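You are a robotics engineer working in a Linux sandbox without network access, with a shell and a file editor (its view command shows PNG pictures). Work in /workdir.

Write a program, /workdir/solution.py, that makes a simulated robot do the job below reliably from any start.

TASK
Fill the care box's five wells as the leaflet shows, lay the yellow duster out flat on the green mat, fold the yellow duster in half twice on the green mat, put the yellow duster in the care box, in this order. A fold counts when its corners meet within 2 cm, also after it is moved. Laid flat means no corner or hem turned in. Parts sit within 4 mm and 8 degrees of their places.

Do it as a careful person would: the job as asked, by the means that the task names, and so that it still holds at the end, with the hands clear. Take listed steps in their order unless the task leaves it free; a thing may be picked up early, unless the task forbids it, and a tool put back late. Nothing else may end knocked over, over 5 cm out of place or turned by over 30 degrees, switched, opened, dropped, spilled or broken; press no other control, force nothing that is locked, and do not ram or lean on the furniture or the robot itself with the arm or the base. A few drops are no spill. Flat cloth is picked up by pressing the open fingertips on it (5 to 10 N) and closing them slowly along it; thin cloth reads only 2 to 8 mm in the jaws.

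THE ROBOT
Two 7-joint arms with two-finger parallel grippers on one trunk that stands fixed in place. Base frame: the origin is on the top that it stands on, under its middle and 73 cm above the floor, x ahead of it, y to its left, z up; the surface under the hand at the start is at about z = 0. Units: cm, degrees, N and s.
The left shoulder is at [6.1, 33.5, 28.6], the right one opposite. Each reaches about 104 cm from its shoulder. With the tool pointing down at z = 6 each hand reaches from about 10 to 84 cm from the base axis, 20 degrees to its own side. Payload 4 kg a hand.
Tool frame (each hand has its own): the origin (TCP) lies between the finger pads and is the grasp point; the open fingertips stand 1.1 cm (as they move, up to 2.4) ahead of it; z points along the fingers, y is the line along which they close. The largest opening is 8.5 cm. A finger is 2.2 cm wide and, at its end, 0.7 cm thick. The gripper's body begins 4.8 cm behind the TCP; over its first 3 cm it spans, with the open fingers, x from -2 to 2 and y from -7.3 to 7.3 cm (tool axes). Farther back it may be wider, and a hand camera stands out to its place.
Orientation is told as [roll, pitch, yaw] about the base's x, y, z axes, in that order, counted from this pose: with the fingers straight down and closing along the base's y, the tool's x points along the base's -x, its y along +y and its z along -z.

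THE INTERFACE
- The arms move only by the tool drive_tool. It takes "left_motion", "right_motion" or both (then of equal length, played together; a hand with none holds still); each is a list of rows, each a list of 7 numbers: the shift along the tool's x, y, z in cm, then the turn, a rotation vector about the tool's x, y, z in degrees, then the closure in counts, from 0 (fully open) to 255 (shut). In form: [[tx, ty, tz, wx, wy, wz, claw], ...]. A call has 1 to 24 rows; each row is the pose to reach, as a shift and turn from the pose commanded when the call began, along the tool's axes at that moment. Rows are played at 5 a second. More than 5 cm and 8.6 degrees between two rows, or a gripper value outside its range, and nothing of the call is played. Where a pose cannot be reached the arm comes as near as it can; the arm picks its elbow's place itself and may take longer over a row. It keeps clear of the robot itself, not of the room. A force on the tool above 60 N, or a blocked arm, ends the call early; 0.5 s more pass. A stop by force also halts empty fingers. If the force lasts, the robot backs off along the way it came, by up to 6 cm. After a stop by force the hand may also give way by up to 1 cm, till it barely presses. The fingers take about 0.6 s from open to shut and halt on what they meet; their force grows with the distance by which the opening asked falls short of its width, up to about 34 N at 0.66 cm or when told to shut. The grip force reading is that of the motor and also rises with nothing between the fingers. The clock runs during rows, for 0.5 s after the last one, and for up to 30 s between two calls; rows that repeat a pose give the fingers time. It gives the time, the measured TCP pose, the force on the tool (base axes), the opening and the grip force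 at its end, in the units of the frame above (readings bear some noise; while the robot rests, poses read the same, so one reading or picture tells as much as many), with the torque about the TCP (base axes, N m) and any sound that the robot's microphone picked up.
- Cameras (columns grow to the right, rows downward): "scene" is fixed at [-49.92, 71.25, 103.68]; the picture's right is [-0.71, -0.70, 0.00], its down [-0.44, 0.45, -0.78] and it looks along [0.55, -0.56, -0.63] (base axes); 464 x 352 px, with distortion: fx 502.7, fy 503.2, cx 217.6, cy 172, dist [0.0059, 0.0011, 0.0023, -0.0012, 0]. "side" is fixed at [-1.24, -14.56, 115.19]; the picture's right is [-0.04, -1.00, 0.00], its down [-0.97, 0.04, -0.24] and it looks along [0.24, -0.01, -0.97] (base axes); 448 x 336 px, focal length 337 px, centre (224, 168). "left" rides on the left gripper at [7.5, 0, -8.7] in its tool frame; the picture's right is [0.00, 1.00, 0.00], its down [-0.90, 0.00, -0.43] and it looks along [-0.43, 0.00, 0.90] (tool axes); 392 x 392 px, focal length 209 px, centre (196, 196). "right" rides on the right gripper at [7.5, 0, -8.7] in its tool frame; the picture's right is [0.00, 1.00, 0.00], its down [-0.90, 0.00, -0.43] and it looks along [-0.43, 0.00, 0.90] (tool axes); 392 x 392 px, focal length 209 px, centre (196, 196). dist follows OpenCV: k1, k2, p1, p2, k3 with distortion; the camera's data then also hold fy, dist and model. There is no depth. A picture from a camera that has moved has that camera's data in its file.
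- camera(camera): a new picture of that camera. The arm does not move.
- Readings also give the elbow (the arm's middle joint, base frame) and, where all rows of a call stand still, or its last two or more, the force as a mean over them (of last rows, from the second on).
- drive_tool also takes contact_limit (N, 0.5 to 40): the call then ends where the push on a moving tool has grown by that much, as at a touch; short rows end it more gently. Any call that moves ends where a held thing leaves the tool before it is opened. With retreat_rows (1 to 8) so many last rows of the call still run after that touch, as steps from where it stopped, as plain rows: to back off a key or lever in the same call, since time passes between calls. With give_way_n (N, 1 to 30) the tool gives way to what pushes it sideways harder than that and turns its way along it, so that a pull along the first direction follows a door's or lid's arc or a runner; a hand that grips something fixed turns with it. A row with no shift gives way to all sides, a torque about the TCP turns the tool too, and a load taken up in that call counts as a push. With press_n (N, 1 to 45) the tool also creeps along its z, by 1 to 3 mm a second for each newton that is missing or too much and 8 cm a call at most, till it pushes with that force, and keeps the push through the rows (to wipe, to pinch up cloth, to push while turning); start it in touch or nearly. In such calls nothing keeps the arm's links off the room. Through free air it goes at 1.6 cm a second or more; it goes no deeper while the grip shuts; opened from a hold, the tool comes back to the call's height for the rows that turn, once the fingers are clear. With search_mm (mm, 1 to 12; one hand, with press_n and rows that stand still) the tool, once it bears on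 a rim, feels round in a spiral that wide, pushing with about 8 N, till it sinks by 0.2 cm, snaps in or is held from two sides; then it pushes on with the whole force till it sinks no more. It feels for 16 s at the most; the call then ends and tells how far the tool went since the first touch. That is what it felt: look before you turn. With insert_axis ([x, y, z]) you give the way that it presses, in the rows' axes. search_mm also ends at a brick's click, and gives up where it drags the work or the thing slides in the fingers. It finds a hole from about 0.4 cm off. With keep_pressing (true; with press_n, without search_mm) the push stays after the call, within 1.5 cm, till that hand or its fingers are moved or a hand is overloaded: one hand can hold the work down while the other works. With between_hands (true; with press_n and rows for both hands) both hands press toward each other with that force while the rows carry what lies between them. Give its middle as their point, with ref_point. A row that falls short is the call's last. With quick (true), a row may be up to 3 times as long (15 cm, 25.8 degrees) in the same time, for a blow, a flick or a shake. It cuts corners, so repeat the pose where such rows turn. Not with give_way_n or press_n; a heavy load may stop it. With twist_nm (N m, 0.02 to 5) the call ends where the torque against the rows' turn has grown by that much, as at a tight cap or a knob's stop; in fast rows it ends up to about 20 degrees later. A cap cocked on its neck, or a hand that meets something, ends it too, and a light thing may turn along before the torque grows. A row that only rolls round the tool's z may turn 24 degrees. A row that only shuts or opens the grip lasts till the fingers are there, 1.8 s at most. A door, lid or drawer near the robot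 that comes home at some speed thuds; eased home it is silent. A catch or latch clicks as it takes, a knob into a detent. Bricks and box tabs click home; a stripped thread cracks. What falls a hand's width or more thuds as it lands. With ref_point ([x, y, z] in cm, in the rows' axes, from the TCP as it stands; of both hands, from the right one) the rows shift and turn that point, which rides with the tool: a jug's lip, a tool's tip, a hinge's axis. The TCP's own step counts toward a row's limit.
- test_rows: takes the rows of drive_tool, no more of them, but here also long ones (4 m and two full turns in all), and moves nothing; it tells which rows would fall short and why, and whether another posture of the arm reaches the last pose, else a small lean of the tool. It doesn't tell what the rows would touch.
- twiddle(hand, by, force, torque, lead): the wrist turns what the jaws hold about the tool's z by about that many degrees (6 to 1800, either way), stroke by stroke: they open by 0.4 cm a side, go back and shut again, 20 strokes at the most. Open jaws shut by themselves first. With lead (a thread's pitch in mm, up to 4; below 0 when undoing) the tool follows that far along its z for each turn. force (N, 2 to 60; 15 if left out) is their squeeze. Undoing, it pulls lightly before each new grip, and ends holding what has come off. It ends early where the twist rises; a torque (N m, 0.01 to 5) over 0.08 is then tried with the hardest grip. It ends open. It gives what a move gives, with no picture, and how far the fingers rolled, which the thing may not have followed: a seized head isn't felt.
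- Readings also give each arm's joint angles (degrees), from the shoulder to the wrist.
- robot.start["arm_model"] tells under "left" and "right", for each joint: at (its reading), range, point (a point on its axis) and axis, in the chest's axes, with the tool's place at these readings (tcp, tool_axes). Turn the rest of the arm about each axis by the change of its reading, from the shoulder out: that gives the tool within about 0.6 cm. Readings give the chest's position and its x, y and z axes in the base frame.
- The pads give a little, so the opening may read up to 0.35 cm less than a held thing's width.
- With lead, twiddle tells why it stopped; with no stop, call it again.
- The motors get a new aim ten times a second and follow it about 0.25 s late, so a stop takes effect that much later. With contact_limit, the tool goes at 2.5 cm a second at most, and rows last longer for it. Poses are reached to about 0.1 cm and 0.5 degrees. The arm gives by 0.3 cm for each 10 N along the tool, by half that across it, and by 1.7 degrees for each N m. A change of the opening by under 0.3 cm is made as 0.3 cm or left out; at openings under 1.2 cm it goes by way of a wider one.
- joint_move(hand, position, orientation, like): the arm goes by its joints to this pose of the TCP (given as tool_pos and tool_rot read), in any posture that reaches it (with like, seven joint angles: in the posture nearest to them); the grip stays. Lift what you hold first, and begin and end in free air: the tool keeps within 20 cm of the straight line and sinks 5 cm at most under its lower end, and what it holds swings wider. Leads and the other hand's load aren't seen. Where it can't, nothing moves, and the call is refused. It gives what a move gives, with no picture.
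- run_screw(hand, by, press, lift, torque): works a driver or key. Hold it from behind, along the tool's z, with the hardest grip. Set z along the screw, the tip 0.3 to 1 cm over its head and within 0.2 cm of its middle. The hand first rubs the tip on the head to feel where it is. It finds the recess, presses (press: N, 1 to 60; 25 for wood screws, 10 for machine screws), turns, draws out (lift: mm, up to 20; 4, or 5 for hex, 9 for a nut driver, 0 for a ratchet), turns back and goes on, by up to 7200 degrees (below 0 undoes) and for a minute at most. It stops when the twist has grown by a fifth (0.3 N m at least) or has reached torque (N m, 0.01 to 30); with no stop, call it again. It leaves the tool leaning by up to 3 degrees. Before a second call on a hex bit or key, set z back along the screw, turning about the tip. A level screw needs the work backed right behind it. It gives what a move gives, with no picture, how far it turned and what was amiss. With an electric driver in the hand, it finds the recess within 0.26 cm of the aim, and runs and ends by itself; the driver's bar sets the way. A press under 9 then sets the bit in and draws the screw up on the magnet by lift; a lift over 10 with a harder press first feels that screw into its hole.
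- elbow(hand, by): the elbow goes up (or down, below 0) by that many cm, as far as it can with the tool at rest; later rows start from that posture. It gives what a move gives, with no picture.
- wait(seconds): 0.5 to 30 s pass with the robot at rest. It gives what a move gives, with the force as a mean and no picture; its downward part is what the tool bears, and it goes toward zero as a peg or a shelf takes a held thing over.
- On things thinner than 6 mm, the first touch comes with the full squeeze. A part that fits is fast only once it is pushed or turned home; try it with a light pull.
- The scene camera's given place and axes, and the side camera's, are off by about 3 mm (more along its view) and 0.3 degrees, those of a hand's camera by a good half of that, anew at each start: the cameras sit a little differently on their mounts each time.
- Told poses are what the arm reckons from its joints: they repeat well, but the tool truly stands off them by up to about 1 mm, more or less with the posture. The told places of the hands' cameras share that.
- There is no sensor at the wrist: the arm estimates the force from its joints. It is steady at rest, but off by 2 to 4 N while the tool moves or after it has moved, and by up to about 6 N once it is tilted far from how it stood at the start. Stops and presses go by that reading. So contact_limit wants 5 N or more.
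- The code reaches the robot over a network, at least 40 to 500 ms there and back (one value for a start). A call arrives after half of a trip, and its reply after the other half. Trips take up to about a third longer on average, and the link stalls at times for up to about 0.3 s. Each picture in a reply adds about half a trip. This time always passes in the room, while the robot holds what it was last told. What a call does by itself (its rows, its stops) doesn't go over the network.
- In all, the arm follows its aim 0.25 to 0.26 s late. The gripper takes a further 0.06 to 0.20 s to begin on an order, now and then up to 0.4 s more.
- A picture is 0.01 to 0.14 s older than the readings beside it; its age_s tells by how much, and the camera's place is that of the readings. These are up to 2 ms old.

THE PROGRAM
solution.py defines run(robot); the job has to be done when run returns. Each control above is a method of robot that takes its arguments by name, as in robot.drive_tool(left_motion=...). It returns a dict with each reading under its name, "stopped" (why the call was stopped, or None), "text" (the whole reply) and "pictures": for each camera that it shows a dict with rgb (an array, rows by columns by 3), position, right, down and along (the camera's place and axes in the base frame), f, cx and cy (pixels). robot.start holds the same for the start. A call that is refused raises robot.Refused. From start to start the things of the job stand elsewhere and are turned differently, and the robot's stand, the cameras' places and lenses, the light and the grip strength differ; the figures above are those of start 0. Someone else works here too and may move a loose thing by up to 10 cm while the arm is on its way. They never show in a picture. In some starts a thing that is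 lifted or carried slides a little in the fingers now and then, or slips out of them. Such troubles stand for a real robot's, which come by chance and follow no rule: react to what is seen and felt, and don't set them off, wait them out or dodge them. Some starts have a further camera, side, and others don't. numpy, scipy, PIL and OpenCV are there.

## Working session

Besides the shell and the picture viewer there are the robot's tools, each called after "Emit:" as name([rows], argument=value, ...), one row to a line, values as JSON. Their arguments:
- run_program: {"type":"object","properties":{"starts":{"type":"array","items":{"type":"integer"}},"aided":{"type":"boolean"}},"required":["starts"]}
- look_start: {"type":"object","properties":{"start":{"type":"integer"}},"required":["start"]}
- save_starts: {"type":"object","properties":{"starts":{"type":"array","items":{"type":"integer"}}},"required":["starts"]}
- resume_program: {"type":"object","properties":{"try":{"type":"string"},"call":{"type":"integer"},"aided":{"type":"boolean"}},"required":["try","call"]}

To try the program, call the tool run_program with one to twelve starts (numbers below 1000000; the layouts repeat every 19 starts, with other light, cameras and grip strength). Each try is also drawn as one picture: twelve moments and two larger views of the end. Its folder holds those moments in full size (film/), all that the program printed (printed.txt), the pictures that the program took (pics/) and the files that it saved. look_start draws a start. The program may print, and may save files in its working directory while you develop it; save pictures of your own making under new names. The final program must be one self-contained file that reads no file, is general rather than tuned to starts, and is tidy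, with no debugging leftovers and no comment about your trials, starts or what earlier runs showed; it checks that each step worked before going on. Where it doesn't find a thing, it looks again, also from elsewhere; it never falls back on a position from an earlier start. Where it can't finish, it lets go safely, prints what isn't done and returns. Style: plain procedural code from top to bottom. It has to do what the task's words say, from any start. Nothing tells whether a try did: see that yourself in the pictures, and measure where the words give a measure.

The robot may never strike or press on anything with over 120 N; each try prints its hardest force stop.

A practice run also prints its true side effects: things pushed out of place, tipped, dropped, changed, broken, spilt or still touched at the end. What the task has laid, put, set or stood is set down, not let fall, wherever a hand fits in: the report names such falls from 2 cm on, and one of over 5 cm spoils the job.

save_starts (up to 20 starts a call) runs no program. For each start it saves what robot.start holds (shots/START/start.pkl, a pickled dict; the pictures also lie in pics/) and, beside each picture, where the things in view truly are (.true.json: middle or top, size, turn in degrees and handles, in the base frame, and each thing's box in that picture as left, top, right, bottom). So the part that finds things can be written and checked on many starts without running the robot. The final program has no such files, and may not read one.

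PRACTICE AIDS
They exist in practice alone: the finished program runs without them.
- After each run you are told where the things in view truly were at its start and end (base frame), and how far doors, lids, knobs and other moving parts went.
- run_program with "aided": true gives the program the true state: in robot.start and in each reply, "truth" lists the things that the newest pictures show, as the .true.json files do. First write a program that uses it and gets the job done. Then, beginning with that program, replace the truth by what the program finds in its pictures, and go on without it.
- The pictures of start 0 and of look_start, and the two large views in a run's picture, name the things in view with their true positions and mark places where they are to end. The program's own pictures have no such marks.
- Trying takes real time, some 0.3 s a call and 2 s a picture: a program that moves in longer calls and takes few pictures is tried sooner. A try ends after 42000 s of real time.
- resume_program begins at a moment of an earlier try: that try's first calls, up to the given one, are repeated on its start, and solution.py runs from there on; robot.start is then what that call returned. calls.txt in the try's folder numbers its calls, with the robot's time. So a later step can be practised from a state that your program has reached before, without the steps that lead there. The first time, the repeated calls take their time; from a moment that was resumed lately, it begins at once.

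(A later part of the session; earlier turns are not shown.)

Emit:
run_program(starts=[123,124,125,126,127,128,129,130,131,132,133,134], aided=true)

```text
start 123: the program ran to its end; ended at 464 s after 229 calls; force stops 0; side effects: none; picture: runs/067_start123/film.png
truly, at the start (base frame, cm): oak oil bottle middle [6.3, -22.3, 5.3], turned -80.0 degrees; beeswax jar middle [11.0, -4.2, 2.4], turned -41.0 degrees; green touch-up pot middle [10.7, 20.4, 2.8], turned -115.0 degrees; blue touch-up pot middle [14.9, -25.3, 2.8], turned 19.0 degrees; cork block middle [10.5, 5.3, 3.5], turned -165.0 degrees; yellow duster middle [27.6, 65.2, 1.4], its own corners [[35.3, 69.5, 0.1], [26.4, 64.6, 0.1], [16.4, 64.1, 0.1], [29.7, 72.5, -4.5]], 32% lying open; green mat top [34.5, 28.5, 0.2], turned -90.0 degrees; care box top [39.1, -8.5, 0.8], turned -90.0 degrees; care box middle [36.0, -8.5, 1.8], turned -90.0 degrees; care leaflet middle [60.4, -14.0, 13.3], turned -90.0 degrees
truly, at the end (base frame, cm): oak oil bottle middle [6.3, -22.3, 5.3], turned -80.0 degrees; beeswax jar middle [11.0, -4.2, 2.4], turned -41.0 degrees; green touch-up pot middle [10.7, 20.4, 2.8], turned -115.0 degrees; blue touch-up pot middle [14.9, -25.3, 2.8], turned 19.0 degrees; cork block middle [10.5, 5.3, 3.5], turned -165.0 degrees; yellow duster middle [49.1, 30.5, 1.1], its own corners [[35.5, 41.9, 1.3], [57.7, 27.4, 0.1], [50.8, 29.1, 0.3], [53.2, 44.1, 0.3]], 39% lying open; green mat top [34.5, 28.5, 0.2], turned -90.0 degrees; care box top [39.1, -8.5, 0.8], turned -90.0 degrees; care box middle [36.0, -8.5, 1.8], turned -90.0 degrees; care leaflet middle [60.4, -14.0, 13.3], turned -90.0 degrees
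Not done: lay the duster out flat, fold it twice, put it in the box (time).

start 124: the program ran to its end; ended at 427 s after 206 calls; force stops 0; side effects: none; picture: runs/067_start124/film.png
truly, at the start (base frame, cm): oak oil bottle middle [21.7, -25.6, 5.3], turned 153.0 degrees; beeswax jar middle [1.5, 11.4, 2.4], turned 41.0 degrees; green touch-up pot middle [10.1, 10.2, 2.8], turned 60.0 degrees; blue touch-up pot middle [6.2, -9.4, 2.8], turned -155.0 degrees; cork block middle [17.7, 5.9, 3.5], turned 155.0 degrees; yellow duster middle [38.0, 67.2, 1.8], its own corners [[43.8, 71.5, 0.1], [37.9, 66.5, 0.3], [25.7, 63.7, 0.1], [36.2, 77.9, -0.3]], 31% lying open; green mat top [39.5, 33.5, 0.2], turned -90.0 degrees; care box top [44.1, -3.5, 0.8], turned -90.0 degrees; care box middle [41.0, -3.5, 1.8], turned -90.0 degrees; care leaflet middle [65.4, -9.0, 13.3], turned -90.0 degrees
truly, at the end (base frame, cm): oak oil bottle middle [21.7, -25.6, 5.3], turned 153.0 degrees; beeswax jar middle [1.5, 11.4, 2.4], turned 41.0 degrees; green touch-up pot middle [10.1, 10.2, 2.8], turned 60.0 degrees; blue touch-up pot middle [6.2, -9.4, 2.8], turned -155.0 degrees; cork block middle [17.7, 5.9, 3.5], turned 155.0 degrees; yellow duster middle [37.7, 29.4, 1.5], its own corners [[33.3, 43.3, 0.3], [44.3, 29.6, 0.3], [48.8, 25.4, 0.8], [35.0, 42.9, 0.3]], 30% lying open; green mat top [39.5, 33.5, 0.2], turned -90.0 degrees; care box top [44.1, -3.5, 0.8], turned -90.0 degrees; care box middle [41.0, -3.5, 1.8], turned -90.0 degrees; care leaflet middle [65.4, -9.0, 13.3], turned -90.0 degrees
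Not done: lay the duster out flat, fold it twice, put it in the box (time).

start 125: the program ran to its end; ended at 460 s after 221 calls; force stops 0; side effects: none; picture: runs/067_start125/film.png
truly, at the start (base frame, cm): oak oil bottle middle [16.0, -5.2, 5.3], turned 88.0 degrees; beeswax jar middle [9.0, -7.3, 2.4], turned 81.0 degrees; green touch-up pot middle [15.5, -23.0, 2.8], turned 50.0 degrees; blue touch-up pot middle [4.1, 10.0, 2.8], turned -114.0 degrees; cork block middle [7.8, -17.2, 3.5], turned 1.0 degrees; yellow duster middle [21.0, 59.3, 1.7], its own corners [[29.1, 60.4, 0.1], [20.0, 58.9, 0.1], [8.1, 60.8, 0.1], [24.5, 69.8, 0.1]], 31% lying open; green mat top [34.5, 28.5, 0.2], turned -90.0 degrees; care box top [39.1, -8.5, 0.8], turned -90.0 degrees; care box middle [36.0, -8.5, 1.8], turned -90.0 degrees; care leaflet middle [60.4, -14.0, 13.3], turned -90.0 degrees
truly, at the end (base frame, cm): oak oil bottle middle [16.0, -5.2, 5.3], turned 88.0 degrees; beeswax jar middle [9.0, -7.3, 2.4], turned 81.0 degrees; green touch-up pot middle [15.5, -23.0, 2.8], turned 50.0 degrees; blue touch-up pot middle [4.1, 10.0, 2.8], turned -114.0 degrees; cork block middle [7.8, -17.2, 3.5], turned 1.0 degrees; yellow duster middle [39.6, -8.2, 1.2], its own corners [[33.4, -0.1, 1.0], [33.1, -0.5, 0.9], [32.1, -0.3, 1.2], [33.0, 0.1, 0.9]], 26% lying open; green mat top [34.5, 28.5, 0.2], turned -90.0 degrees; care box top [39.1, -8.5, 0.8], turned -90.0 degrees; care box middle [36.0, -8.5, 1.8], turned -90.0 degrees; care leaflet middle [60.4, -14.0, 13.3], turned -90.0 degrees

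start 126: the program ran to its end; ended at 449 s after 197 calls; force stops 0; side effects: none; picture: runs/067_start126/film.png
truly, at the start (base frame, cm): oak oil bottle middle [14.4, -23.6, 5.3], turned 76.0 degrees; beeswax jar middle [20.8, -3.0, 2.4], turned 146.0 degrees; green touch-up pot middle [7.4, 13.9, 2.8], turned -128.0 degrees; blue touch-up pot middle [7.0, -7.3, 2.8], turned -159.0 degrees; cork block middle [14.4, -11.4, 3.5], turned -142.0 degrees; yellow duster middle [37.2, 61.8, 1.8], its own corners [[45.1, 65.4, 0.1], [36.6, 61.1, 0.1], [23.2, 60.0, 0.1], [39.7, 70.2, 0.1]], 29% lying open; green mat top [39.5, 33.5, 0.2], turned -90.0 degrees; care box top [44.1, -3.5, 0.8], turned -90.0 degrees; care box middle [41.0, -3.5, 1.8], turned -90.0 degrees; care leaflet middle [65.4, -9.0, 13.3], turned -90.0 degrees
truly, at the end (base frame, cm): oak oil bottle middle [14.4, -23.6, 5.3], turned 76.0 degrees; beeswax jar middle [20.8, -3.0, 2.4], turned 146.0 degrees; green touch-up pot middle [7.4, 13.9, 2.8], turned -128.0 degrees; blue touch-up pot middle [7.0, -7.3, 2.8], turned -159.0 degrees; cork block middle [14.4, -11.4, 3.5], turned -142.0 degrees; yellow duster middle [41.9, 35.6, 0.6], its own corners [[29.0, 33.7, 0.4], [54.3, 20.5, 1.1], [56.9, 49.9, 1.0], [25.7, 49.3, 0.5]], 77% lying open; green mat top [39.5, 33.5, 0.2], turned -90.0 degrees; care box top [44.1, -3.5, 0.8], turned -90.0 degrees; care box middle [41.0, -3.5, 1.8], turned -90.0 degrees; care leaflet middle [65.4, -9.0, 13.3], turned -90.0 degrees
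Not done: lay the duster out flat, fold it twice, put it in the box (time).

start 127: the program ran to its end; ended at 506 s after 236 calls; force stops 0; side effects: none; picture: runs/067_start127/film.png
truly, at the start (base frame, cm): oak oil bottle middle [35.3, -44.0, 5.3], turned -168.0 degrees; beeswax jar middle [4.9, -15.7, 2.4], turned -130.0 degrees; green touch-up pot middle [17.3, -11.8, 2.8], turned 87.0 degrees; blue touch-up pot middle [0.1, -23.7, 2.8], turned 130.0 degrees; cork block middle [17.7, -23.7, 3.5], turned 18.0 degrees; yellow duster middle [29.3, 51.0, 1.7], its own corners [[36.3, 57.5, 0.1], [29.7, 48.1, 0.1], [17.6, 46.9, 0.1], [28.9, 61.1, 0.1]], 31% lying open; green mat top [34.5, 18.5, 0.2], turned -90.0 degrees; care box top [39.1, -18.5, 0.8], turned -90.0 degrees; care leaflet middle [60.4, -24.0, 13.3], turned -90.0 degrees; care box middle [36.0, -18.5, 1.8], turned -90.0 degrees
truly, at the end (base frame, cm): oak oil bottle middle [35.3, -44.0, 5.3], turned -168.0 degrees; beeswax jar middle [4.9, -15.7, 2.4], turned -130.0 degrees; green touch-up pot middle [17.3, -11.8, 2.8], turned 87.0 degrees; blue touch-up pot middle [0.1, -23.7, 2.8], turned 130.0 degrees; cork block middle [17.7, -23.7, 3.5], turned 18.0 degrees; yellow duster middle [25.4, 26.2, 0.5], its own corners [[25.1, 7.3, 0.3], [39.5, 15.1, 1.4], [30.7, 45.2, 0.8], [29.9, 36.8, 1.6]], 61% lying open; green mat top [34.5, 18.5, 0.2], turned -90.0 degrees; care box top [39.1, -18.5, 0.8], turned -90.0 degrees; care box middle [36.0, -18.5, 1.8], turned -90.0 degrees; care leaflet middle [60.4, -24.0, 13.3], turned -90.0 degrees
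Not done: lay the duster out flat, fold it twice, put it in the box (time).

start 128: the program ran to its end; ended at 471 s after 214 calls; force stops 0; side effects: none; picture: runs/067_start128/film.png
truly, at the start (base frame, cm): oak oil bottle middle [12.6, 6.4, 5.3], turned -121.0 degrees; beeswax jar middle [14.8, -5.8, 2.4], turned -123.0 degrees; green touch-up pot middle [19.1, 4.5, 2.8], turned 4.0 degrees; blue touch-up pot middle [29.9, -23.8, 2.8], turned 30.0 degrees; cork block middle [3.4, -11.9, 3.5], turned 131.0 degrees; yellow duster middle [28.9, 66.1, 1.8], its own corners [[37.6, 70.1, 0.1], [31.5, 62.0, 0.1], [17.5, 65.9, 0.1], [32.8, 75.4, 0.4]], 32% lying open; green mat top [39.5, 33.5, 0.2], turned -90.0 degrees; care box top [44.1, -3.5, 0.8], turned -90.0 degrees; care box middle [41.0, -3.5, 1.8], turned -90.0 degrees; care leaflet middle [65.4, -9.0, 13.3], turned -90.0 degrees
truly, at the end (base frame, cm): oak oil bottle middle [12.6, 6.4, 5.3], turned -121.0 degrees; beeswax jar middle [14.8, -5.8, 2.4], turned -123.0 degrees; green touch-up pot middle [19.1, 4.5, 2.8], turned 4.0 degrees; blue touch-up pot middle [29.9, -23.8, 2.8], turned 30.0 degrees; cork block middle [3.4, -11.9, 3.5], turned 131.0 degrees; yellow duster middle [31.9, 34.2, 1.0], its own corners [[21.6, 50.8, 0.3], [25.1, 26.5, 0.3], [23.1, 24.2, 0.7], [46.1, 36.9, 2.1]], 44% lying open; green mat top [39.5, 33.5, 0.2], turned -90.0 degrees; care box top [44.1, -3.5, 0.8], turned -90.0 degrees; care box middle [41.0, -3.5, 1.8], turned -90.0 degrees; care leaflet middle [65.4, -9.0, 13.3], turned -90.0 degrees
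Not done: lay the duster out flat, fold it twice, put it in the box (time).

start 129: the program ran to its end; ended at 330 s after 143 calls; force stops 0; side effects: none; picture: runs/067_start129/film.png
truly, at the start (base frame, cm): oak oil bottle middle [33.7, -38.8, 5.3], turned 158.0 degrees; beeswax jar middle [20.3, -3.8, 2.4], turned 140.0 degrees; green touch-up pot middle [13.4, 12.3, 2.8], turned 133.0 degrees; blue touch-up pot middle [19.9, -28.2, 2.8], turned -1.0 degrees; cork block middle [6.0, 7.6, 3.5], turned 9.0 degrees; yellow duster middle [28.3, 57.9, 1.7], its own corners [[37.9, 57.7, 0.1], [27.8, 54.1, 0.5], [15.9, 63.0, 0.1], [36.2, 65.1, 0.1]], 33% lying open; green mat top [39.5, 23.5, 0.2], turned -90.0 degrees; care box top [44.1, -13.5, 0.8], turned -90.0 degrees; care box middle [41.0, -13.5, 1.8], turned -90.0 degrees; care leaflet middle [65.4, -19.0, 13.3], turned -90.0 degrees
truly, at the end (base frame, cm): oak oil bottle middle [33.7, -38.8, 5.3], turned 158.0 degrees; beeswax jar middle [20.3, -3.8, 2.4], turned 140.0 degrees; green touch-up pot middle [13.4, 12.3, 2.8], turned 133.0 degrees; blue touch-up pot middle [19.9, -28.2, 2.8], turned -1.0 degrees; cork block middle [6.0, 7.6, 3.5], turned 9.0 degrees; yellow duster middle [44.8, -13.9, 1.2], its own corners [[37.9, -6.1, 0.9], [38.3, -5.8, 1.3], [38.6, -4.9, 0.9], [39.7, -5.1, 1.0]], 26% lying open; green mat top [39.5, 23.5, 0.2], turned -90.0 degrees; care box top [44.1, -13.5, 0.8], turned -90.0 degrees; care box middle [41.0, -13.5, 1.8], turned -90.0 degrees; care leaflet middle [65.4, -19.0, 13.3], turned -90.0 degrees

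start 130: the program ran to its end; ended at 590 s after 283 calls; force stops 0; side effects: none; picture: runs/067_start130/film.png
truly, at the start (base frame, cm): oak oil bottle middle [23.2, -9.2, 5.3], turned -17.0 degrees; beeswax jar middle [2.2, -15.4, 2.4], turned -58.0 degrees; green touch-up pot middle [8.7, 16.0, 2.8], turned 105.0 degrees; blue touch-up pot middle [29.1, -38.6, 2.8], turned -22.0 degrees; cork block middle [18.8, -17.6, 3.5], turned 98.0 degrees; yellow duster middle [29.9, 54.4, 2.0], its own corners [[37.3, 57.9, 0.1], [29.4, 54.6, 0.8], [18.2, 54.1, 0.1], [33.0, 62.6, 0.1]], 29% lying open; green mat top [39.5, 23.5, 0.2], turned -90.0 degrees; care box top [44.1, -13.5, 0.8], turned -90.0 degrees; care box middle [41.0, -13.5, 1.8], turned -90.0 degrees; care leaflet middle [65.4, -19.0, 13.3], turned -90.0 degrees
truly, at the end (base frame, cm): oak oil bottle middle [23.2, -9.2, 5.3], turned -17.0 degrees; beeswax jar middle [2.2, -15.4, 2.4], turned -58.0 degrees; green touch-up pot middle [8.7, 16.0, 2.8], turned 105.0 degrees; blue touch-up pot middle [29.1, -38.6, 2.8], turned -22.0 degrees; cork block middle [18.8, -17.6, 3.5], turned 98.0 degrees; yellow duster middle [44.3, -13.3, 1.2], its own corners [[37.9, -5.0, 0.9], [37.5, -5.5, 0.9], [37.3, -5.4, 2.1], [37.8, -4.9, 2.2]], 27% lying open; green mat top [39.5, 23.5, 0.2], turned -90.0 degrees; care box top [44.1, -13.5, 0.8], turned -90.0 degrees; care box middle [41.0, -13.5, 1.8], turned -90.0 degrees; care leaflet middle [65.4, -19.0, 13.3], turned -90.0 degrees

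start 131: the program ran to its end; ended at 688 s after 306 calls; force stops 0; side effects: none; picture: runs/067_start131/film.png
truly, at the start (base frame, cm): oak oil bottle middle [7.0, -8.1, 5.3], turned 6.0 degrees; beeswax jar middle [22.0, -36.8, 2.4], turned -178.0 degrees; green touch-up pot middle [0.6, -24.5, 2.8], turned -6.0 degrees; blue touch-up pot middle [11.0, 6.1, 2.8], turned 116.0 degrees; cork block middle [18.5, -16.0, 3.5], turned -6.0 degrees; yellow duster middle [31.4, 52.7, 1.6], its own corners [[38.8, 55.0, 0.1], [31.0, 49.7, 0.1], [16.8, 51.7, 0.1], [34.5, 62.8, -0.2]], 31% lying open; green mat top [39.5, 18.5, 0.2], turned -90.0 degrees; care box top [44.1, -18.5, 0.8], turned -90.0 degrees; care box middle [41.0, -18.5, 1.8], turned -90.0 degrees; care leaflet middle [65.4, -24.0, 13.3], turned -90.0 degrees
truly, at the end (base frame, cm): oak oil bottle middle [7.0, -8.1, 5.3], turned 6.0 degrees; beeswax jar middle [22.0, -36.8, 2.4], turned -178.0 degrees; green touch-up pot middle [0.6, -24.5, 2.8], turned -6.0 degrees; blue touch-up pot middle [11.0, 6.1, 2.8], turned 116.0 degrees; cork block middle [18.5, -16.0, 3.5], turned -6.0 degrees; yellow duster middle [42.4, 12.3, 1.1], its own corners [[35.4, 18.3, 2.3], [35.8, 19.2, 1.1], [33.3, 17.6, 0.3], [37.0, 13.5, 0.3]], 24% lying open; green mat top [39.5, 18.5, 0.2], turned -90.0 degrees; care box top [44.1, -18.5, 0.8], turned -90.0 degrees; care leaflet middle [65.4, -24.0, 13.3], turned -90.0 degrees; care box middle [41.0, -18.5, 1.8], turned -90.0 degrees; red supply lead middle [21.5, -56.9, 0.3]; red supply lead middle [30.2, -69.4, 0.3]
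Not done: lay the duster out flat, fold it twice, put it in the box (time).

start 132: the program ran to its end; ended at 426 s after 205 calls; force stops 0; side effects: none; picture: runs/067_start132/film.png
truly, at the start (base frame, cm): oak oil bottle middle [32.1, -41.7, 5.3], turned 61.0 degrees; beeswax jar middle [10.3, -9.4, 2.4], turned 162.0 degrees; green touch-up pot middle [6.7, 12.7, 2.8], turned 60.0 degrees; blue touch-up pot middle [7.3, -23.7, 2.8], turned -172.0 degrees; cork block middle [17.3, -22.6, 3.5], turned -180.0 degrees; yellow duster middle [30.6, 48.8, 1.8], its own corners [[39.3, 51.4, 0.1], [29.5, 47.0, 0.1], [17.3, 49.3, 0.1], [35.0, 56.7, 0.1]], 31% lying open; green mat top [34.5, 18.5, 0.2], turned -90.0 degrees; care box top [39.1, -18.5, 0.8], turned -90.0 degrees; care box middle [36.0, -18.5, 1.8], turned -90.0 degrees; care leaflet middle [60.4, -24.0, 13.3], turned -90.0 degrees
truly, at the end (base frame, cm): oak oil bottle middle [32.1, -41.7, 5.3], turned 61.0 degrees; beeswax jar middle [10.3, -9.4, 2.4], turned 162.0 degrees; green touch-up pot middle [6.7, 12.7, 2.8], turned 60.0 degrees; blue touch-up pot middle [7.3, -23.7, 2.8], turned -172.0 degrees; cork block middle [17.3, -22.6, 3.5], turned -180.0 degrees; yellow duster middle [41.6, 17.4, 0.6], its own corners [[54.2, 32.4, 0.3], [55.2, 5.3, 1.6], [24.6, 2.9, 0.3], [32.3, 32.1, 1.2]], 78% lying open; green mat top [34.5, 18.5, 0.2], turned -90.0 degrees; care box top [39.1, -18.5, 0.8], turned -90.0 degrees; care box middle [36.0, -18.5, 1.8], turned -90.0 degrees; care leaflet middle [60.4, -24.0, 13.3], turned -90.0 degrees
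Not done: lay the duster out flat, fold it twice, put it in the box (time).

start 133: the program ran to its end; ended at 417 s after 199 calls; force stops 0; side effects: none; picture: runs/067_start133/film.png
truly, at the start (base frame, cm): oak oil bottle middle [14.6, -15.5, 5.3], turned 42.0 degrees; beeswax jar middle [5.4, -23.9, 2.4], turned 27.0 degrees; green touch-up pot middle [17.6, -32.7, 2.8], turned -34.0 degrees; blue touch-up pot middle [14.8, -26.2, 2.8], turned -96.0 degrees; cork block middle [22.6, -16.7, 3.5], turned 106.0 degrees; yellow duster middle [39.3, 41.0, 1.8], its own corners [[46.7, 43.2, 0.1], [38.9, 39.1, 1.3], [25.6, 41.4, 0.1], [42.0, 50.7, 0.1]], 30% lying open; green mat top [39.5, 8.5, 0.2], turned -90.0 degrees; care box top [44.1, -28.5, 0.8], turned -90.0 degrees; care leaflet middle [65.4, -34.0, 13.3], turned -90.0 degrees; care box middle [41.0, -28.5, 1.8], turned -90.0 degrees
truly, at the end (base frame, cm): oak oil bottle middle [14.6, -15.5, 5.3], turned 42.0 degrees; beeswax jar middle [5.4, -23.9, 2.4], turned 27.0 degrees; green touch-up pot middle [17.6, -32.7, 2.8], turned -34.0 degrees; blue touch-up pot middle [14.8, -26.2, 2.8], turned -96.0 degrees; cork block middle [22.6, -16.7, 3.5], turned 106.0 degrees; yellow duster middle [43.9, -28.3, 1.2], its own corners [[36.5, -21.2, 0.9], [37.1, -20.5, 1.9], [36.6, -20.1, 1.5], [36.9, -20.5, 1.1]], 26% lying open; green mat top [39.5, 8.5, 0.2], turned -90.0 degrees; care box top [44.1, -28.5, 0.8], turned -90.0 degrees; care box middle [41.0, -28.5, 1.8], turned -90.0 degrees; care leaflet middle [65.4, -34.0, 13.3], turned -90.0 degrees

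start 134: the program ran to its end; ended at 426 s after 169 calls; force stops 0; side effects: none; picture: runs/067_start134/film.png
truly, at the start (base frame, cm): oak oil bottle middle [6.6, -23.9, 5.3], turned -45.0 degrees; beeswax jar middle [13.6, -23.2, 2.4], turned -16.0 degrees; green touch-up pot middle [10.3, -12.3, 2.8], turned -127.0 degrees; blue touch-up pot middle [21.1, -28.5, 2.8], turned -79.0 degrees; cork block middle [22.1, -17.3, 3.5], turned -139.0 degrees; yellow duster middle [32.6, 42.0, 1.8], its own corners [[41.5, 45.8, 0.1], [32.3, 38.9, 0.1], [19.2, 40.4, 0.1], [35.4, 51.7, 0.1]], 33% lying open; green mat top [39.5, 13.5, 0.2], turned -90.0 degrees; care box top [44.1, -23.5, 0.8], turned -90.0 degrees; care box middle [41.0, -23.5, 1.8], turned -90.0 degrees; care leaflet middle [65.4, -29.0, 13.3], turned -90.0 degrees
truly, at the end (base frame, cm): oak oil bottle middle [6.6, -23.9, 5.3], turned -45.0 degrees; beeswax jar middle [13.6, -23.2, 2.4], turned -16.0 degrees; green touch-up pot middle [10.3, -12.3, 2.8], turned -127.0 degrees; blue touch-up pot middle [21.1, -28.5, 2.8], turned -79.0 degrees; cork block middle [22.1, -17.3, 3.5], turned -139.0 degrees; yellow duster middle [44.2, -23.2, 1.2], its own corners [[37.1, -15.6, 1.5], [37.2, -15.8, 1.0], [37.7, -14.9, 1.0], [37.1, -15.0, 1.3]], 26% lying open; green mat top [39.5, 13.5, 0.2], turned -90.0 degrees; care box top [44.1, -23.5, 0.8], turned -90.0 degrees; care box middle [41.0, -23.5, 1.8], turned -90.0 degrees; care leaflet middle [65.4, -29.0, 13.3], turned -90.0 degrees
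```

```bash
cd /workdir; for d in runs/067_start*; do echo "== $d"; grep "RESULT\|MISFIT\|UNEVEN\|GAPS\|FAILED\|DONE" $d/log.txt | sed 's/RESULT //; s/|[0-9]*\]/]/' | cut -c1-90 | tr '\n' ';' | sed 's/  */ /g'; echo; done
```

```text
== runs/067_start123
[306.0|1974] flat;[334.3|2092] fold1 [0.4, 1.3, 31.0, 31.4, 31.4, 31.8];[334.3|2092] MISFIT -0.52;[357.6|2238] GAPS [0.31, 0.43] ahead 0.7;[357.6|2238] GAPS [0.31, 0.43] ahead 0.7;[357.6|2240] UNEVEN 1.7 [0.31, 0.43];[364.4|2328] GAPS [0.31, 0.43];[375.5|2361] fold2 [1.0, 2.1, 2.3, 2.6, 3.0, 4.1];[375.5|2361] MISFIT 0.78;[462.1|2835] FAILED time;
== runs/067_start124
[268.5|1689] flat;[301.2|1882] fold1 [0.9, 1.0, 30.8, 31.5, 31.5, 32.2];[301.2|1882] MISFIT -0.04;[346.2|2185] GAPS [0.44, 0.75] ahead 0.8;[355.9|2271] GAPS [0.44, 0.47] ahead 0.8;[355.9|2273] UNEVEN 0.2 [0.44, 0.47];[363.9|2353] GAPS [0.44, 0.47];[376.2|2391] fold2 [0.7, 1.3, 1.4, 1.5, 1.9, 2.9];[376.2|2391] MISFIT 0.31;[425.2|2669] FAILED time;
== runs/067_start125
[366.9|2182] flat;[396.5|2324] fold1 [0.7, 0.8, 31.2, 31.5, 31.7, 32.0];[396.5|2324] MISFIT -0.49;[426.7|2516] GAPS [0.47, 0.43] ahead 0.6;[426.7|2516] GAPS [0.47, 0.43] ahead 0.6;[426.7|2518] UNEVEN 0.4 [0.47, 0.43];[432.9|2583] GAPS [0.47, 0.43];[443.7|2616] fold2 [0.4, 1.0, 1.2, 1.4, 1.5, 1.9];[443.7|2616] MISFIT -0.05;[459.6|2706] stow [0.5, 0.5, 0.6, 1.0, 1.1, 1.3];[459.6|2706] MISFIT -0.26;[459.6|2706] DONE;
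== runs/067_start126
[201.6|1159] flat;[240.5|1323] fold1 [0.9, 0.9, 30.7, 31.1, 31.5, 31.9];[240.5|1323] MISFIT -0.52;[278.7|1685] GAPS [0.41, 0.44] ahead 0.7;[278.7|1685] GAPS [0.41, 0.44] ahead 0.7;[278.7|1690] UNEVEN 1.6 [0.41, 0.44];[286.4|1784] GAPS [0.41, 0.41];[299.2|1830] fold2 [1.2, 2.3, 3.3, 4.2, 4.4, 5.3];[299.2|1830] MISFIT 1.40;[446.6|2604] FAILED time;
== runs/067_start127
[300.7|1732] flat;[332.9|1897] fold1 [0.4, 0.7, 31.1, 31.4, 31.7, 32.0];[332.9|1897] MISFIT -0.14;[368.7|2105] GAPS [0.44, 0.75] ahead 0.3;[378.7|2183] GAPS [0.44, 0.4] ahead 0.3;[378.7|2184] UNEVEN 0.9 [0.44, 0.4];[386.5|2257] GAPS [0.44, 0.4];[409.3|2311] fold2 [0.2, 2.9, 3.0, 3.8, 4.0, 5.7];[409.3|2311] MISFIT 2.38;[503.8|2844] FAILED time;
== runs/067_start128
[280.8|1639] flat;[310.1|1794] fold1 [0.5, 0.6, 31.2, 31.4, 31.6, 31.8];[310.1|1794] MISFIT -0.56;[354.5|2098] GAPS [0.36, 0.48] ahead 2.0;[354.5|2098] GAPS [0.36, 0.48] ahead 2.0;[354.5|2102] UNEVEN 2.3 [0.36, 0.48];[362.2|2184] GAPS [0.36, 0.48];[374.9|2224] fold2 [1.2, 3.8, 5.0, 5.0, 5.5, 6.4];[374.9|2224] MISFIT 1.81;[468.6|2795] FAILED time;
== runs/067_start129
[218.3|1283] flat;[252.5|1502] fold1 [0.5, 0.9, 31.2, 31.4, 31.6, 31.8];[252.5|1502] MISFIT -0.40;[291.2|1828] GAPS [0.35, 0.45] ahead 0.5;[291.2|1828] GAPS [0.35, 0.45] ahead 0.5;[291.2|1831] UNEVEN 0.6 [0.35, 0.45];[297.8|1904] GAPS [0.35, 0.45];[310.8|1944] fold2 [0.4, 1.5, 1.8, 2.0, 2.1, 2.1];[310.8|1944] MISFIT -0.27;[329.4|2047] stow [0.6, 1.0, 1.1, 1.4, 1.6, 2.1];[329.4|2047] MISFIT -0.27;[329.4|2047] DONE;
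== runs/067_start130
[152.3| 793] flat;[184.6| 964] fold1 [0.4, 0.7, 31.1, 31.4, 31.6, 31.9];[184.6| 964] MISFIT -0.39;[221.3|1180] GAPS [0.32, 1.12] ahead -0.2;[226.1|1217] GAPS [0.32, 0.44] ahead -0.2;[226.1|1219] UNEVEN 2.6 [0.32, 0.44];[232.6|1295] GAPS [0.32, 0.44];[253.7|1376] fold2 [0.4, 1.1, 1.5, 2.3, 3.2, 3.5];[253.7|1376] MISFIT 0.28;[481.0|2487] flat;[513.9|2639] fold1 [0.6, 0.8, 31.2, 31.2, 31.6, 31.6];[513.9|2639] MISFIT -0.43;[551.6|2864] GAPS [0.56, 0.52] ahead 0.2;[551.6|2864] GAPS [0.56, 0.52] ahead 0.2;[551.6|2867] UNEVEN 0.1 [0.56, 0.52];[557.8|2915] GAPS [0.56, 0.48];[570.8|2944] fold2 [1.2, 1.2, 1.2, 1.3, 1.5, 1.9];[570.8|2944] MISFIT -0.26;[589.3|3097] stow [0.6, 0.7, 1.2, 1.3, 1.4, 1.5];[589.3|3097] MISFIT -0.49;[589.3|3097] DONE;
== runs/067_start131
[244.6|1368] flat;[277.2|1584] fold1 [0.3, 0.8, 31.1, 31.2, 31.3, 31.4];[277.2|1584] MISFIT -0.27;[315.3|1881] GAPS [0.32, 0.48] ahead 0.3;[315.3|1881] GAPS [0.32, 0.48] ahead 0.3;[315.3|1885] UNEVEN 0.7 [0.32, 0.48];[321.9|1950] GAPS [0.32, 0.44];[345.2|2010] fold2 [0.8, 1.5, 1.5, 1.7, 1.9, 2.3];[345.2|2010] MISFIT 0.47;[533.0|2854] flat;[566.7|2986] fold1 [0.7, 0.8, 31.2, 31.3, 31.5, 31.6];[566.7|2986] MISFIT -0.51;[609.5|3331] GAPS [0.44, 0.77] ahead 0.5;[619.6|3435] GAPS [0.44, 0.8] ahead 0.5;[629.5|3587] UNEVEN 0.4 [0.44, 0.71];[637.9|3725] GAPS [0.44, 0.71];[685.9|3881] fold2 [1.6, 3.0, 3.1, 5.4, 5.5, 5.9];[685.9|3881] MISFIT 2.08;[685.9|3881] FAILED time;
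== runs/067_start132
[188.1|1138] flat;[220.0|1294] fold1 [1.4, 3.3, 30.0, 31.1, 31.3, 32.5];[220.0|1294] MISFIT -0.17;[262.5|1679] GAPS [0.48, 0.32] ahead 2.2;[262.5|1679] GAPS [0.48, 0.32] ahead 2.2;[262.5|1682] UNEVEN 2.0 [0.48, 0.32];[269.2|1766] GAPS [0.48, 0.32];[290.6|1839] fold2 [1.0, 2.0, 2.1, 2.5, 3.1, 3.9];[290.6|1839] MISFIT 1.61;[424.0|2625] FAILED time;
== runs/067_start133
[309.6|1796] flat;[342.5|1973] fold1 [0.5, 1.1, 31.0, 31.3, 31.7, 32.0];[342.5|1973] MISFIT -0.42;[378.4|2195] GAPS [0.45, 0.69] ahead 0.1;[378.4|2195] GAPS [0.45, 0.69] ahead 0.1;[378.4|2198] UNEVEN 0.8 [0.45, 0.69];[385.1|2258] GAPS [0.45, 0.51];[398.2|2296] fold2 [0.7, 0.8, 1.1, 1.1, 1.5, 1.5];[398.2|2296] MISFIT -0.44;[417.0|2409] stow [0.6, 0.8, 0.8, 0.8, 1.3, 1.4];[417.0|2409] MISFIT -0.55;[417.0|2409] DONE;
== runs/067_start134
[302.8|1870] flat;[335.6|2021] fold1 [0.3, 1.1, 31.2, 31.2, 31.8, 31.8];[335.6|2021] MISFIT -0.27;[378.5|2307] GAPS [0.43, 0.56] ahead 0.3;[378.5|2307] GAPS [0.43, 0.56] ahead 0.3;[378.5|2312] UNEVEN 0.7 [0.43, 0.56];[386.7|2385] GAPS [0.43, 0.53];[403.5|2437] fold2 [0.6, 1.0, 1.1, 1.5, 2.4, 2.6];[403.5|2437] MISFIT 0.01;[425.0|2559] stow [0.5, 0.6, 0.7, 0.9, 1.0, 1.0];[425.0|2559] MISFIT -0.37;[425.0|2559] DONE;
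```

```bash
cd /workdir; cat s/vision.py s/places.py | head -220; grep -c "#D" s/*.py | grep -v "^s/x"
```

```text
# ---------------------------------------------------------------- seeing

MAST = (((-3.8, -3.8, 4), (3.8, 3.8, 8)), ((-11, -2.7, 8), (6.5, 2.7, 11)),
        *(((-0.3 * z - 4, -2.2, 10 + z), (-0.3 * z + 2.5, 2.2, 15 + z)) for z in range(0, 30, 5)))


def project(pic, points):
    d = np.asarray(points, float) - pic['position']
    depth = np.maximum(d @ pic['along'], 0.5)
    return np.stack([pic['cx'] + pic['f'] * (d @ pic['right']) / depth,
                     pic['cy'] + pic['f'] * (d @ pic['down']) / depth], axis=-1)


def sample(image, uv):
    """Values of an image at a table of picture positions; 0 outside."""
    uv = (uv - 0.5).astype(np.float32)
    return cv2.remap(image, uv[..., 0], uv[..., 1], cv2.INTER_LINEAR)


def blur(image, sigma):
    return cv2.GaussianBlur(image, (0, 0), sigma)


def between(x, low, high, soft):
    return np.clip(np.minimum(x - low, high - x) / soft + 0.5, 0, 1)


def cover(pic, points):
    """The part of a picture that a convex thing with these points covers."""
    mask, ahead = np.zeros(pic['rgb'].shape[:2], np.uint8), points[(points - pic['position']) @ pic['along'] > 0]
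    if len(ahead):
        cv2.fillConvexPoly(mask, cv2.convexHull(project(pic, ahead).astype(np.int32)), 1)
    return mask > 0


def corners_of(low, high):
    return np.array([[x, y, z] for x in (low[0], high[0]) for y in (low[1], high[1]) for z in (low[2], high[2])])


def study(pic, pose, gap):
    """Adds to a hand camera's picture how much each pixel looks like each material, and where the robot hides the view."""
    rgb = pic['rgb'].astype(np.float32)
    pic['tone'] = tone = np.log(blur(rgb, 0.7) + 8)
    red, blue, light = tone[..., 0] - tone[..., 1], tone[..., 2] - tone[..., 1], tone[..., 1]
    shade = np.clip(70 * np.log(rgb[..., 1] + 8) - 140, 0, 255).astype(np.uint8)
    speckle = blur(cv2.medianBlur(cv2.absdiff(shade, cv2.medianBlur(shade, 7)), 5).astype(np.float32), 1)
    tan = between(blur(red + blue, 1), -0.3, 0.075, 0.06) * between(blur(red - blue, 1), 0.12, 0.8, 0.1)
    gold = between(red, -0.08, 0.47, 0.08) * between(blue, -3, -0.38, 0.12)
    glare = between(red, -0.05, 0.07, 0.04) * between(light, 5.15, 9, 0.2) * np.interp(blue, [-0.25, -0.1, 0.04, 0.08], [1, 0.55, 0.55, 0])
    pic['maps'] = dict(
        sage=between(red, -0.3, -0.06, 0.06) * between(blue, -0.2, 0.09, 0.06),
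        blue=between(blue, 0.095, 0.6, 0.08) * between(red, -0.4, 0.04, 0.06),
        gold=np.maximum(gold, glare).astype(np.float32),
        amber=between(red, 0.33, 1.5, 0.1) * between(blue, -3, -0.24, 0.12),
        white=between(red + blue, -0.16, 0.05, 0.06) * between(red - blue, -0.08, 0.28, 0.08) * between(light, 4.5, 9, 0.4),
        black=between(red, -0.1, 0.1, 0.06) * between(blue, -0.08, 0.16, 0.06) * between(light, 0, 4.9, 0.5),
        cork=tan * between(speckle, 2.6, 99, 1.6) * between(blur(light, 1.5), 4.1, 9, 0.3),
        wood=tan * between(light, 4.7, 9, 0.3),
        green=between(red, -1, -0.25, 0.1) * between(blue, -0.4, 0.05, 0.06))
    tip = np.interp(gap, [4, 8.5], [TIP, 1.1])
    hidden = np.zeros(light.shape, bool)
    for s in (1, -1):
        for low, high in (((-1.2, s * gap / 2, tip - 3.8), (1.2, s * (gap / 2 + 0.9), tip + 0.1)),
                          ((-2, s * (gap / 2 + 0.2), -6), (1.7, s * 7.5, tip - 3.6)), ((-3, 0, -7), (2.2, s * 7.5, -4.8))):
            hidden |= cover(pic, corners_of(low, high) @ pose[1].T + pose[0])
    for low, high in MAST:
        hidden |= cover(pic, corners_of(low, high))
    pic['open'] = (~hidden).astype(np.float32)
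    return pic


def climb(score, start, steps, rounds=5):
    """Pattern search for the best of score, which rates a whole table of guesses at once."""
    best, steps = np.array(start, float), np.array(steps, float)
    free = np.flatnonzero(steps)
    moves = np.zeros((3 ** len(free), len(best)))
    moves[:, free] = np.array(list(np.ndindex(*[3] * len(free)))) - 1
    moves = moves[np.argsort(np.abs(moves).sum(axis=1), kind='stable')]
    moves = moves[np.abs(moves).sum(axis=1) <= 2]
    for _ in range(rounds):
        for _ in range(8):
            values = score(best + moves * steps)
            k = int(np.argmax(values))
            best = best + moves[k] * steps
            if k == 0:
                break
        steps = steps / 2
    return best, float(values[k])


# ---------------------------------------------------------------- finding the mat and the box

MAT_SIDE, MAT_TOP = 42.0, 0.2
BOX_LENGTH, BOX_WIDTH, BOX_RIM, BOX_WALL = 28.0, 25.0, 3.6, 0.8
INSERT_WIDTH = 6.2
WELL_TOP, WELL_ROW = 3.0, -10.11            # height of the wells' mouths; their row, from the box's middle
WELLS = ((9.2, 1.9), (4.0, 2.5), (-1.2, 1.8), (-5.7, 1.8))     # place along the row, radius
SLOT = (-9.8, 4.7, 2.6)                  # place along the row, length, width
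ORIGIN = np.zeros(3)


def placed(points, poses):
    """Points of a level thing for each pose (x, y, yaw[, rise])."""
    c, s = np.cos(np.radians(poses[:, 2:3])), np.sin(np.radians(poses[:, 2:3]))
    x, y, z = points.T
    return np.stack([poses[:, :1] + c * x - s * y, poses[:, 1:2] + s * x + c * y, z + poses[:, 3:].sum(1, keepdims=True)], -1)


def grid(xs, ys, z):
    return np.array([[x, y, z] for x in xs for y in ys], float)


def search_table(pics, material, inside, outside):
    """The pose (x, y, yaw) at which the points inside show the material and those outside do not, and how well."""
    points = np.vstack([inside, outside])
    signs = np.concatenate([np.full(len(inside), 1 / len(inside)), np.full(len(outside), -1 / len(outside))]) / 2
    votes = [blur((2 * pic['maps'][material] - 1) * pic['open'], 1.5) for pic in pics]

    def score(poses):
        world = placed(points, poses)
        return np.clip(sum(sample(v, project(pic, world)) for pic, v in zip(pics, votes)), -1, 1) @ signs

    poses = np.array([[x, y, a] for x in range(16, 66, 3) for y in range(-60, 62, 3) for a in range(-36, 37, 12)], float)
    return max((climb(score, pose, [1.5, 1.5, 4], 4) for pose in poses[np.argsort(-score(poses))[:4]]), key=lambda r: r[1])


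def sides_of(loop):
    """The middles of a loop's sides and their outward directions."""
    outs = np.cross(np.roll(loop, -1, 0) - loop, UP)
    return (loop + np.roll(loop, -1, 0)) / 2, outs / np.linalg.norm(outs, axis=1, keepdims=True)


def fit_edges(pic, tint, edges, pose, step, hidden=False):
    """Shifts a level thing (x, y, yaw, rise) till the tint grows across its edges. Returns its pose and the contrast."""
    points, across = edges
    pose = np.array(pose, float)
    free = cv2.erode(pic['open'] * ~np.asarray(hidden), np.ones((7, 7)), borderValue=0)
    weights = sample(free, project(pic, placed(points, pose[None])))[0]
    pixel = np.linalg.norm(at(pose, 0) - pic['position']) / pic['f']
    for reach in (step, step / 2, 0):
        image = blur(pic['tone'] @ np.float32(tint), max(0.6 * reach / pixel, 0.3))
        gap = max(reach, pixel) * across

        def score(poses):
            a, b = (sample(image, project(pic, placed(points + s * gap, poses))) for s in (1, -1))
            return np.tanh(3 * (a - b)) @ weights / max(weights.sum(), 1)

        size = max(reach / 2, 0.06)
        pose, contrast = climb(score, pose, [size, size, 2 * size, size * (reach < step)], 3)
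    return pose, contrast


def clearest(pics, pose):
    """The picture that shows a place best."""
    return min(pics, key=lambda pic: np.linalg.norm(project(pic, at(pose, 0)) - [pic['cx'], 0.6 * pic['cy']]))


def find_mat(pics):
    inside = np.vstack([frame(ORIGIN, 0, side, side, MAT_TOP, 4) for side in (MAT_SIDE - 3, MAT_SIDE / 2)])
    pose, fit = search_table(pics, 'green', inside, frame(ORIGIN, 0, MAT_SIDE + 3, MAT_SIDE + 3, MAT_TOP, 4))
    points, outs = sides_of(frame(ORIGIN, 0, MAT_SIDE, MAT_SIDE, MAT_TOP))
    pose = fit_edges(clearest(pics, pose), [-1, 1, 0], (points, -outs), [*pose, 0], 0.8)[0]
    return (at(pose, 0), float(pose[2])) if fit > 0.55 else None


def floor_under(points):
    """Height of what lies under points: the table, the mat, the box's floor or its insert."""
    z = np.zeros(len(points))
    for (centre, yaw), low, high, top in ((S['mat'], (-21, -21), (21, 21), MAT_TOP), (S['box'], (-14, -12.5), (14, 12.5), BOX_WALL),
                                          (S['box'], (-14, -12.5), (-7, 12.5), WELL_TOP)):
        local = (points[:, :2] - centre[:2]) @ turn(UP, yaw)[:2, :2]
        z[((local > low) & (local < high)).all(axis=1)] = top
    return z


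def fit_box(pic, pose, step, hidden=False):
    """The box's pose (x, y, yaw, rise) from where its pale wood meets the table and the dark insert, and from the wells."""
    eye = (pic['position'] - at(pose, 0)) @ turn(UP, pose[2])
    wall, facing = sides_of(frame(ORIGIN, 0, BOX_LENGTH, BOX_WIDTH, BOX_RIM, 0.8))
    wall[((eye - wall) * facing).sum(axis=1) > 0, 2] = 0
    insert, outs = sides_of(frame([WELL_ROW, 0], 0, INSERT_WIDTH, BOX_WIDTH - 2 * BOX_WALL, WELL_TOP, 0.6))
    beyond = ((eye - insert) * outs).sum(axis=1) > 0
    insert[beyond, 2] = np.where(outs[beyond, 0] > 0.5, BOX_WALL, BOX_RIM)
    mouths = [ring([WELL_ROW, along], radius, WELL_TOP, 40) for along, radius in WELLS]
    mouths.append(frame([WELL_ROW, SLOT[0]], 0, *SLOT[1:], WELL_TOP, 0.3))
    edges = [(wall, -facing), (insert, outs)] + [sides_of(mouth) for mouth in mouths]
    return fit_edges(pic, [0.5, 0.5, 0], [np.vstack(e) for e in zip(*edges)], [*pose[:3], 0], step, hidden)


def find_box(pics):
    inside = np.vstack([grid(range(-5, 13, 4), range(-10, 11, 4), 1.5),
                        frame(ORIGIN, 0, BOX_LENGTH - BOX_WALL, BOX_WIDTH - BOX_WALL, BOX_RIM, 4)])
    outside = np.vstack([grid((-11.5, -8.5), range(-10, 11, 2), WELL_TOP),
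                         frame(ORIGIN, 0, BOX_LENGTH + 4, BOX_WIDTH + 4, 2, 3)])
    pose, fit = search_table(pics, 'wood', inside, outside)
    pose = fit_box(clearest(pics, pose), pose, 0.7)[0]
    return (at(pose, 0), float(pose[2])) if fit > 0.4 else None


s/cloth.py:18
s/debug.py:0
s/fold.py:17
s/main.py:2
s/models.py:2
s/motion.py:12
s/parts.py:15
s/places.py:0
s/vision.py:0
```

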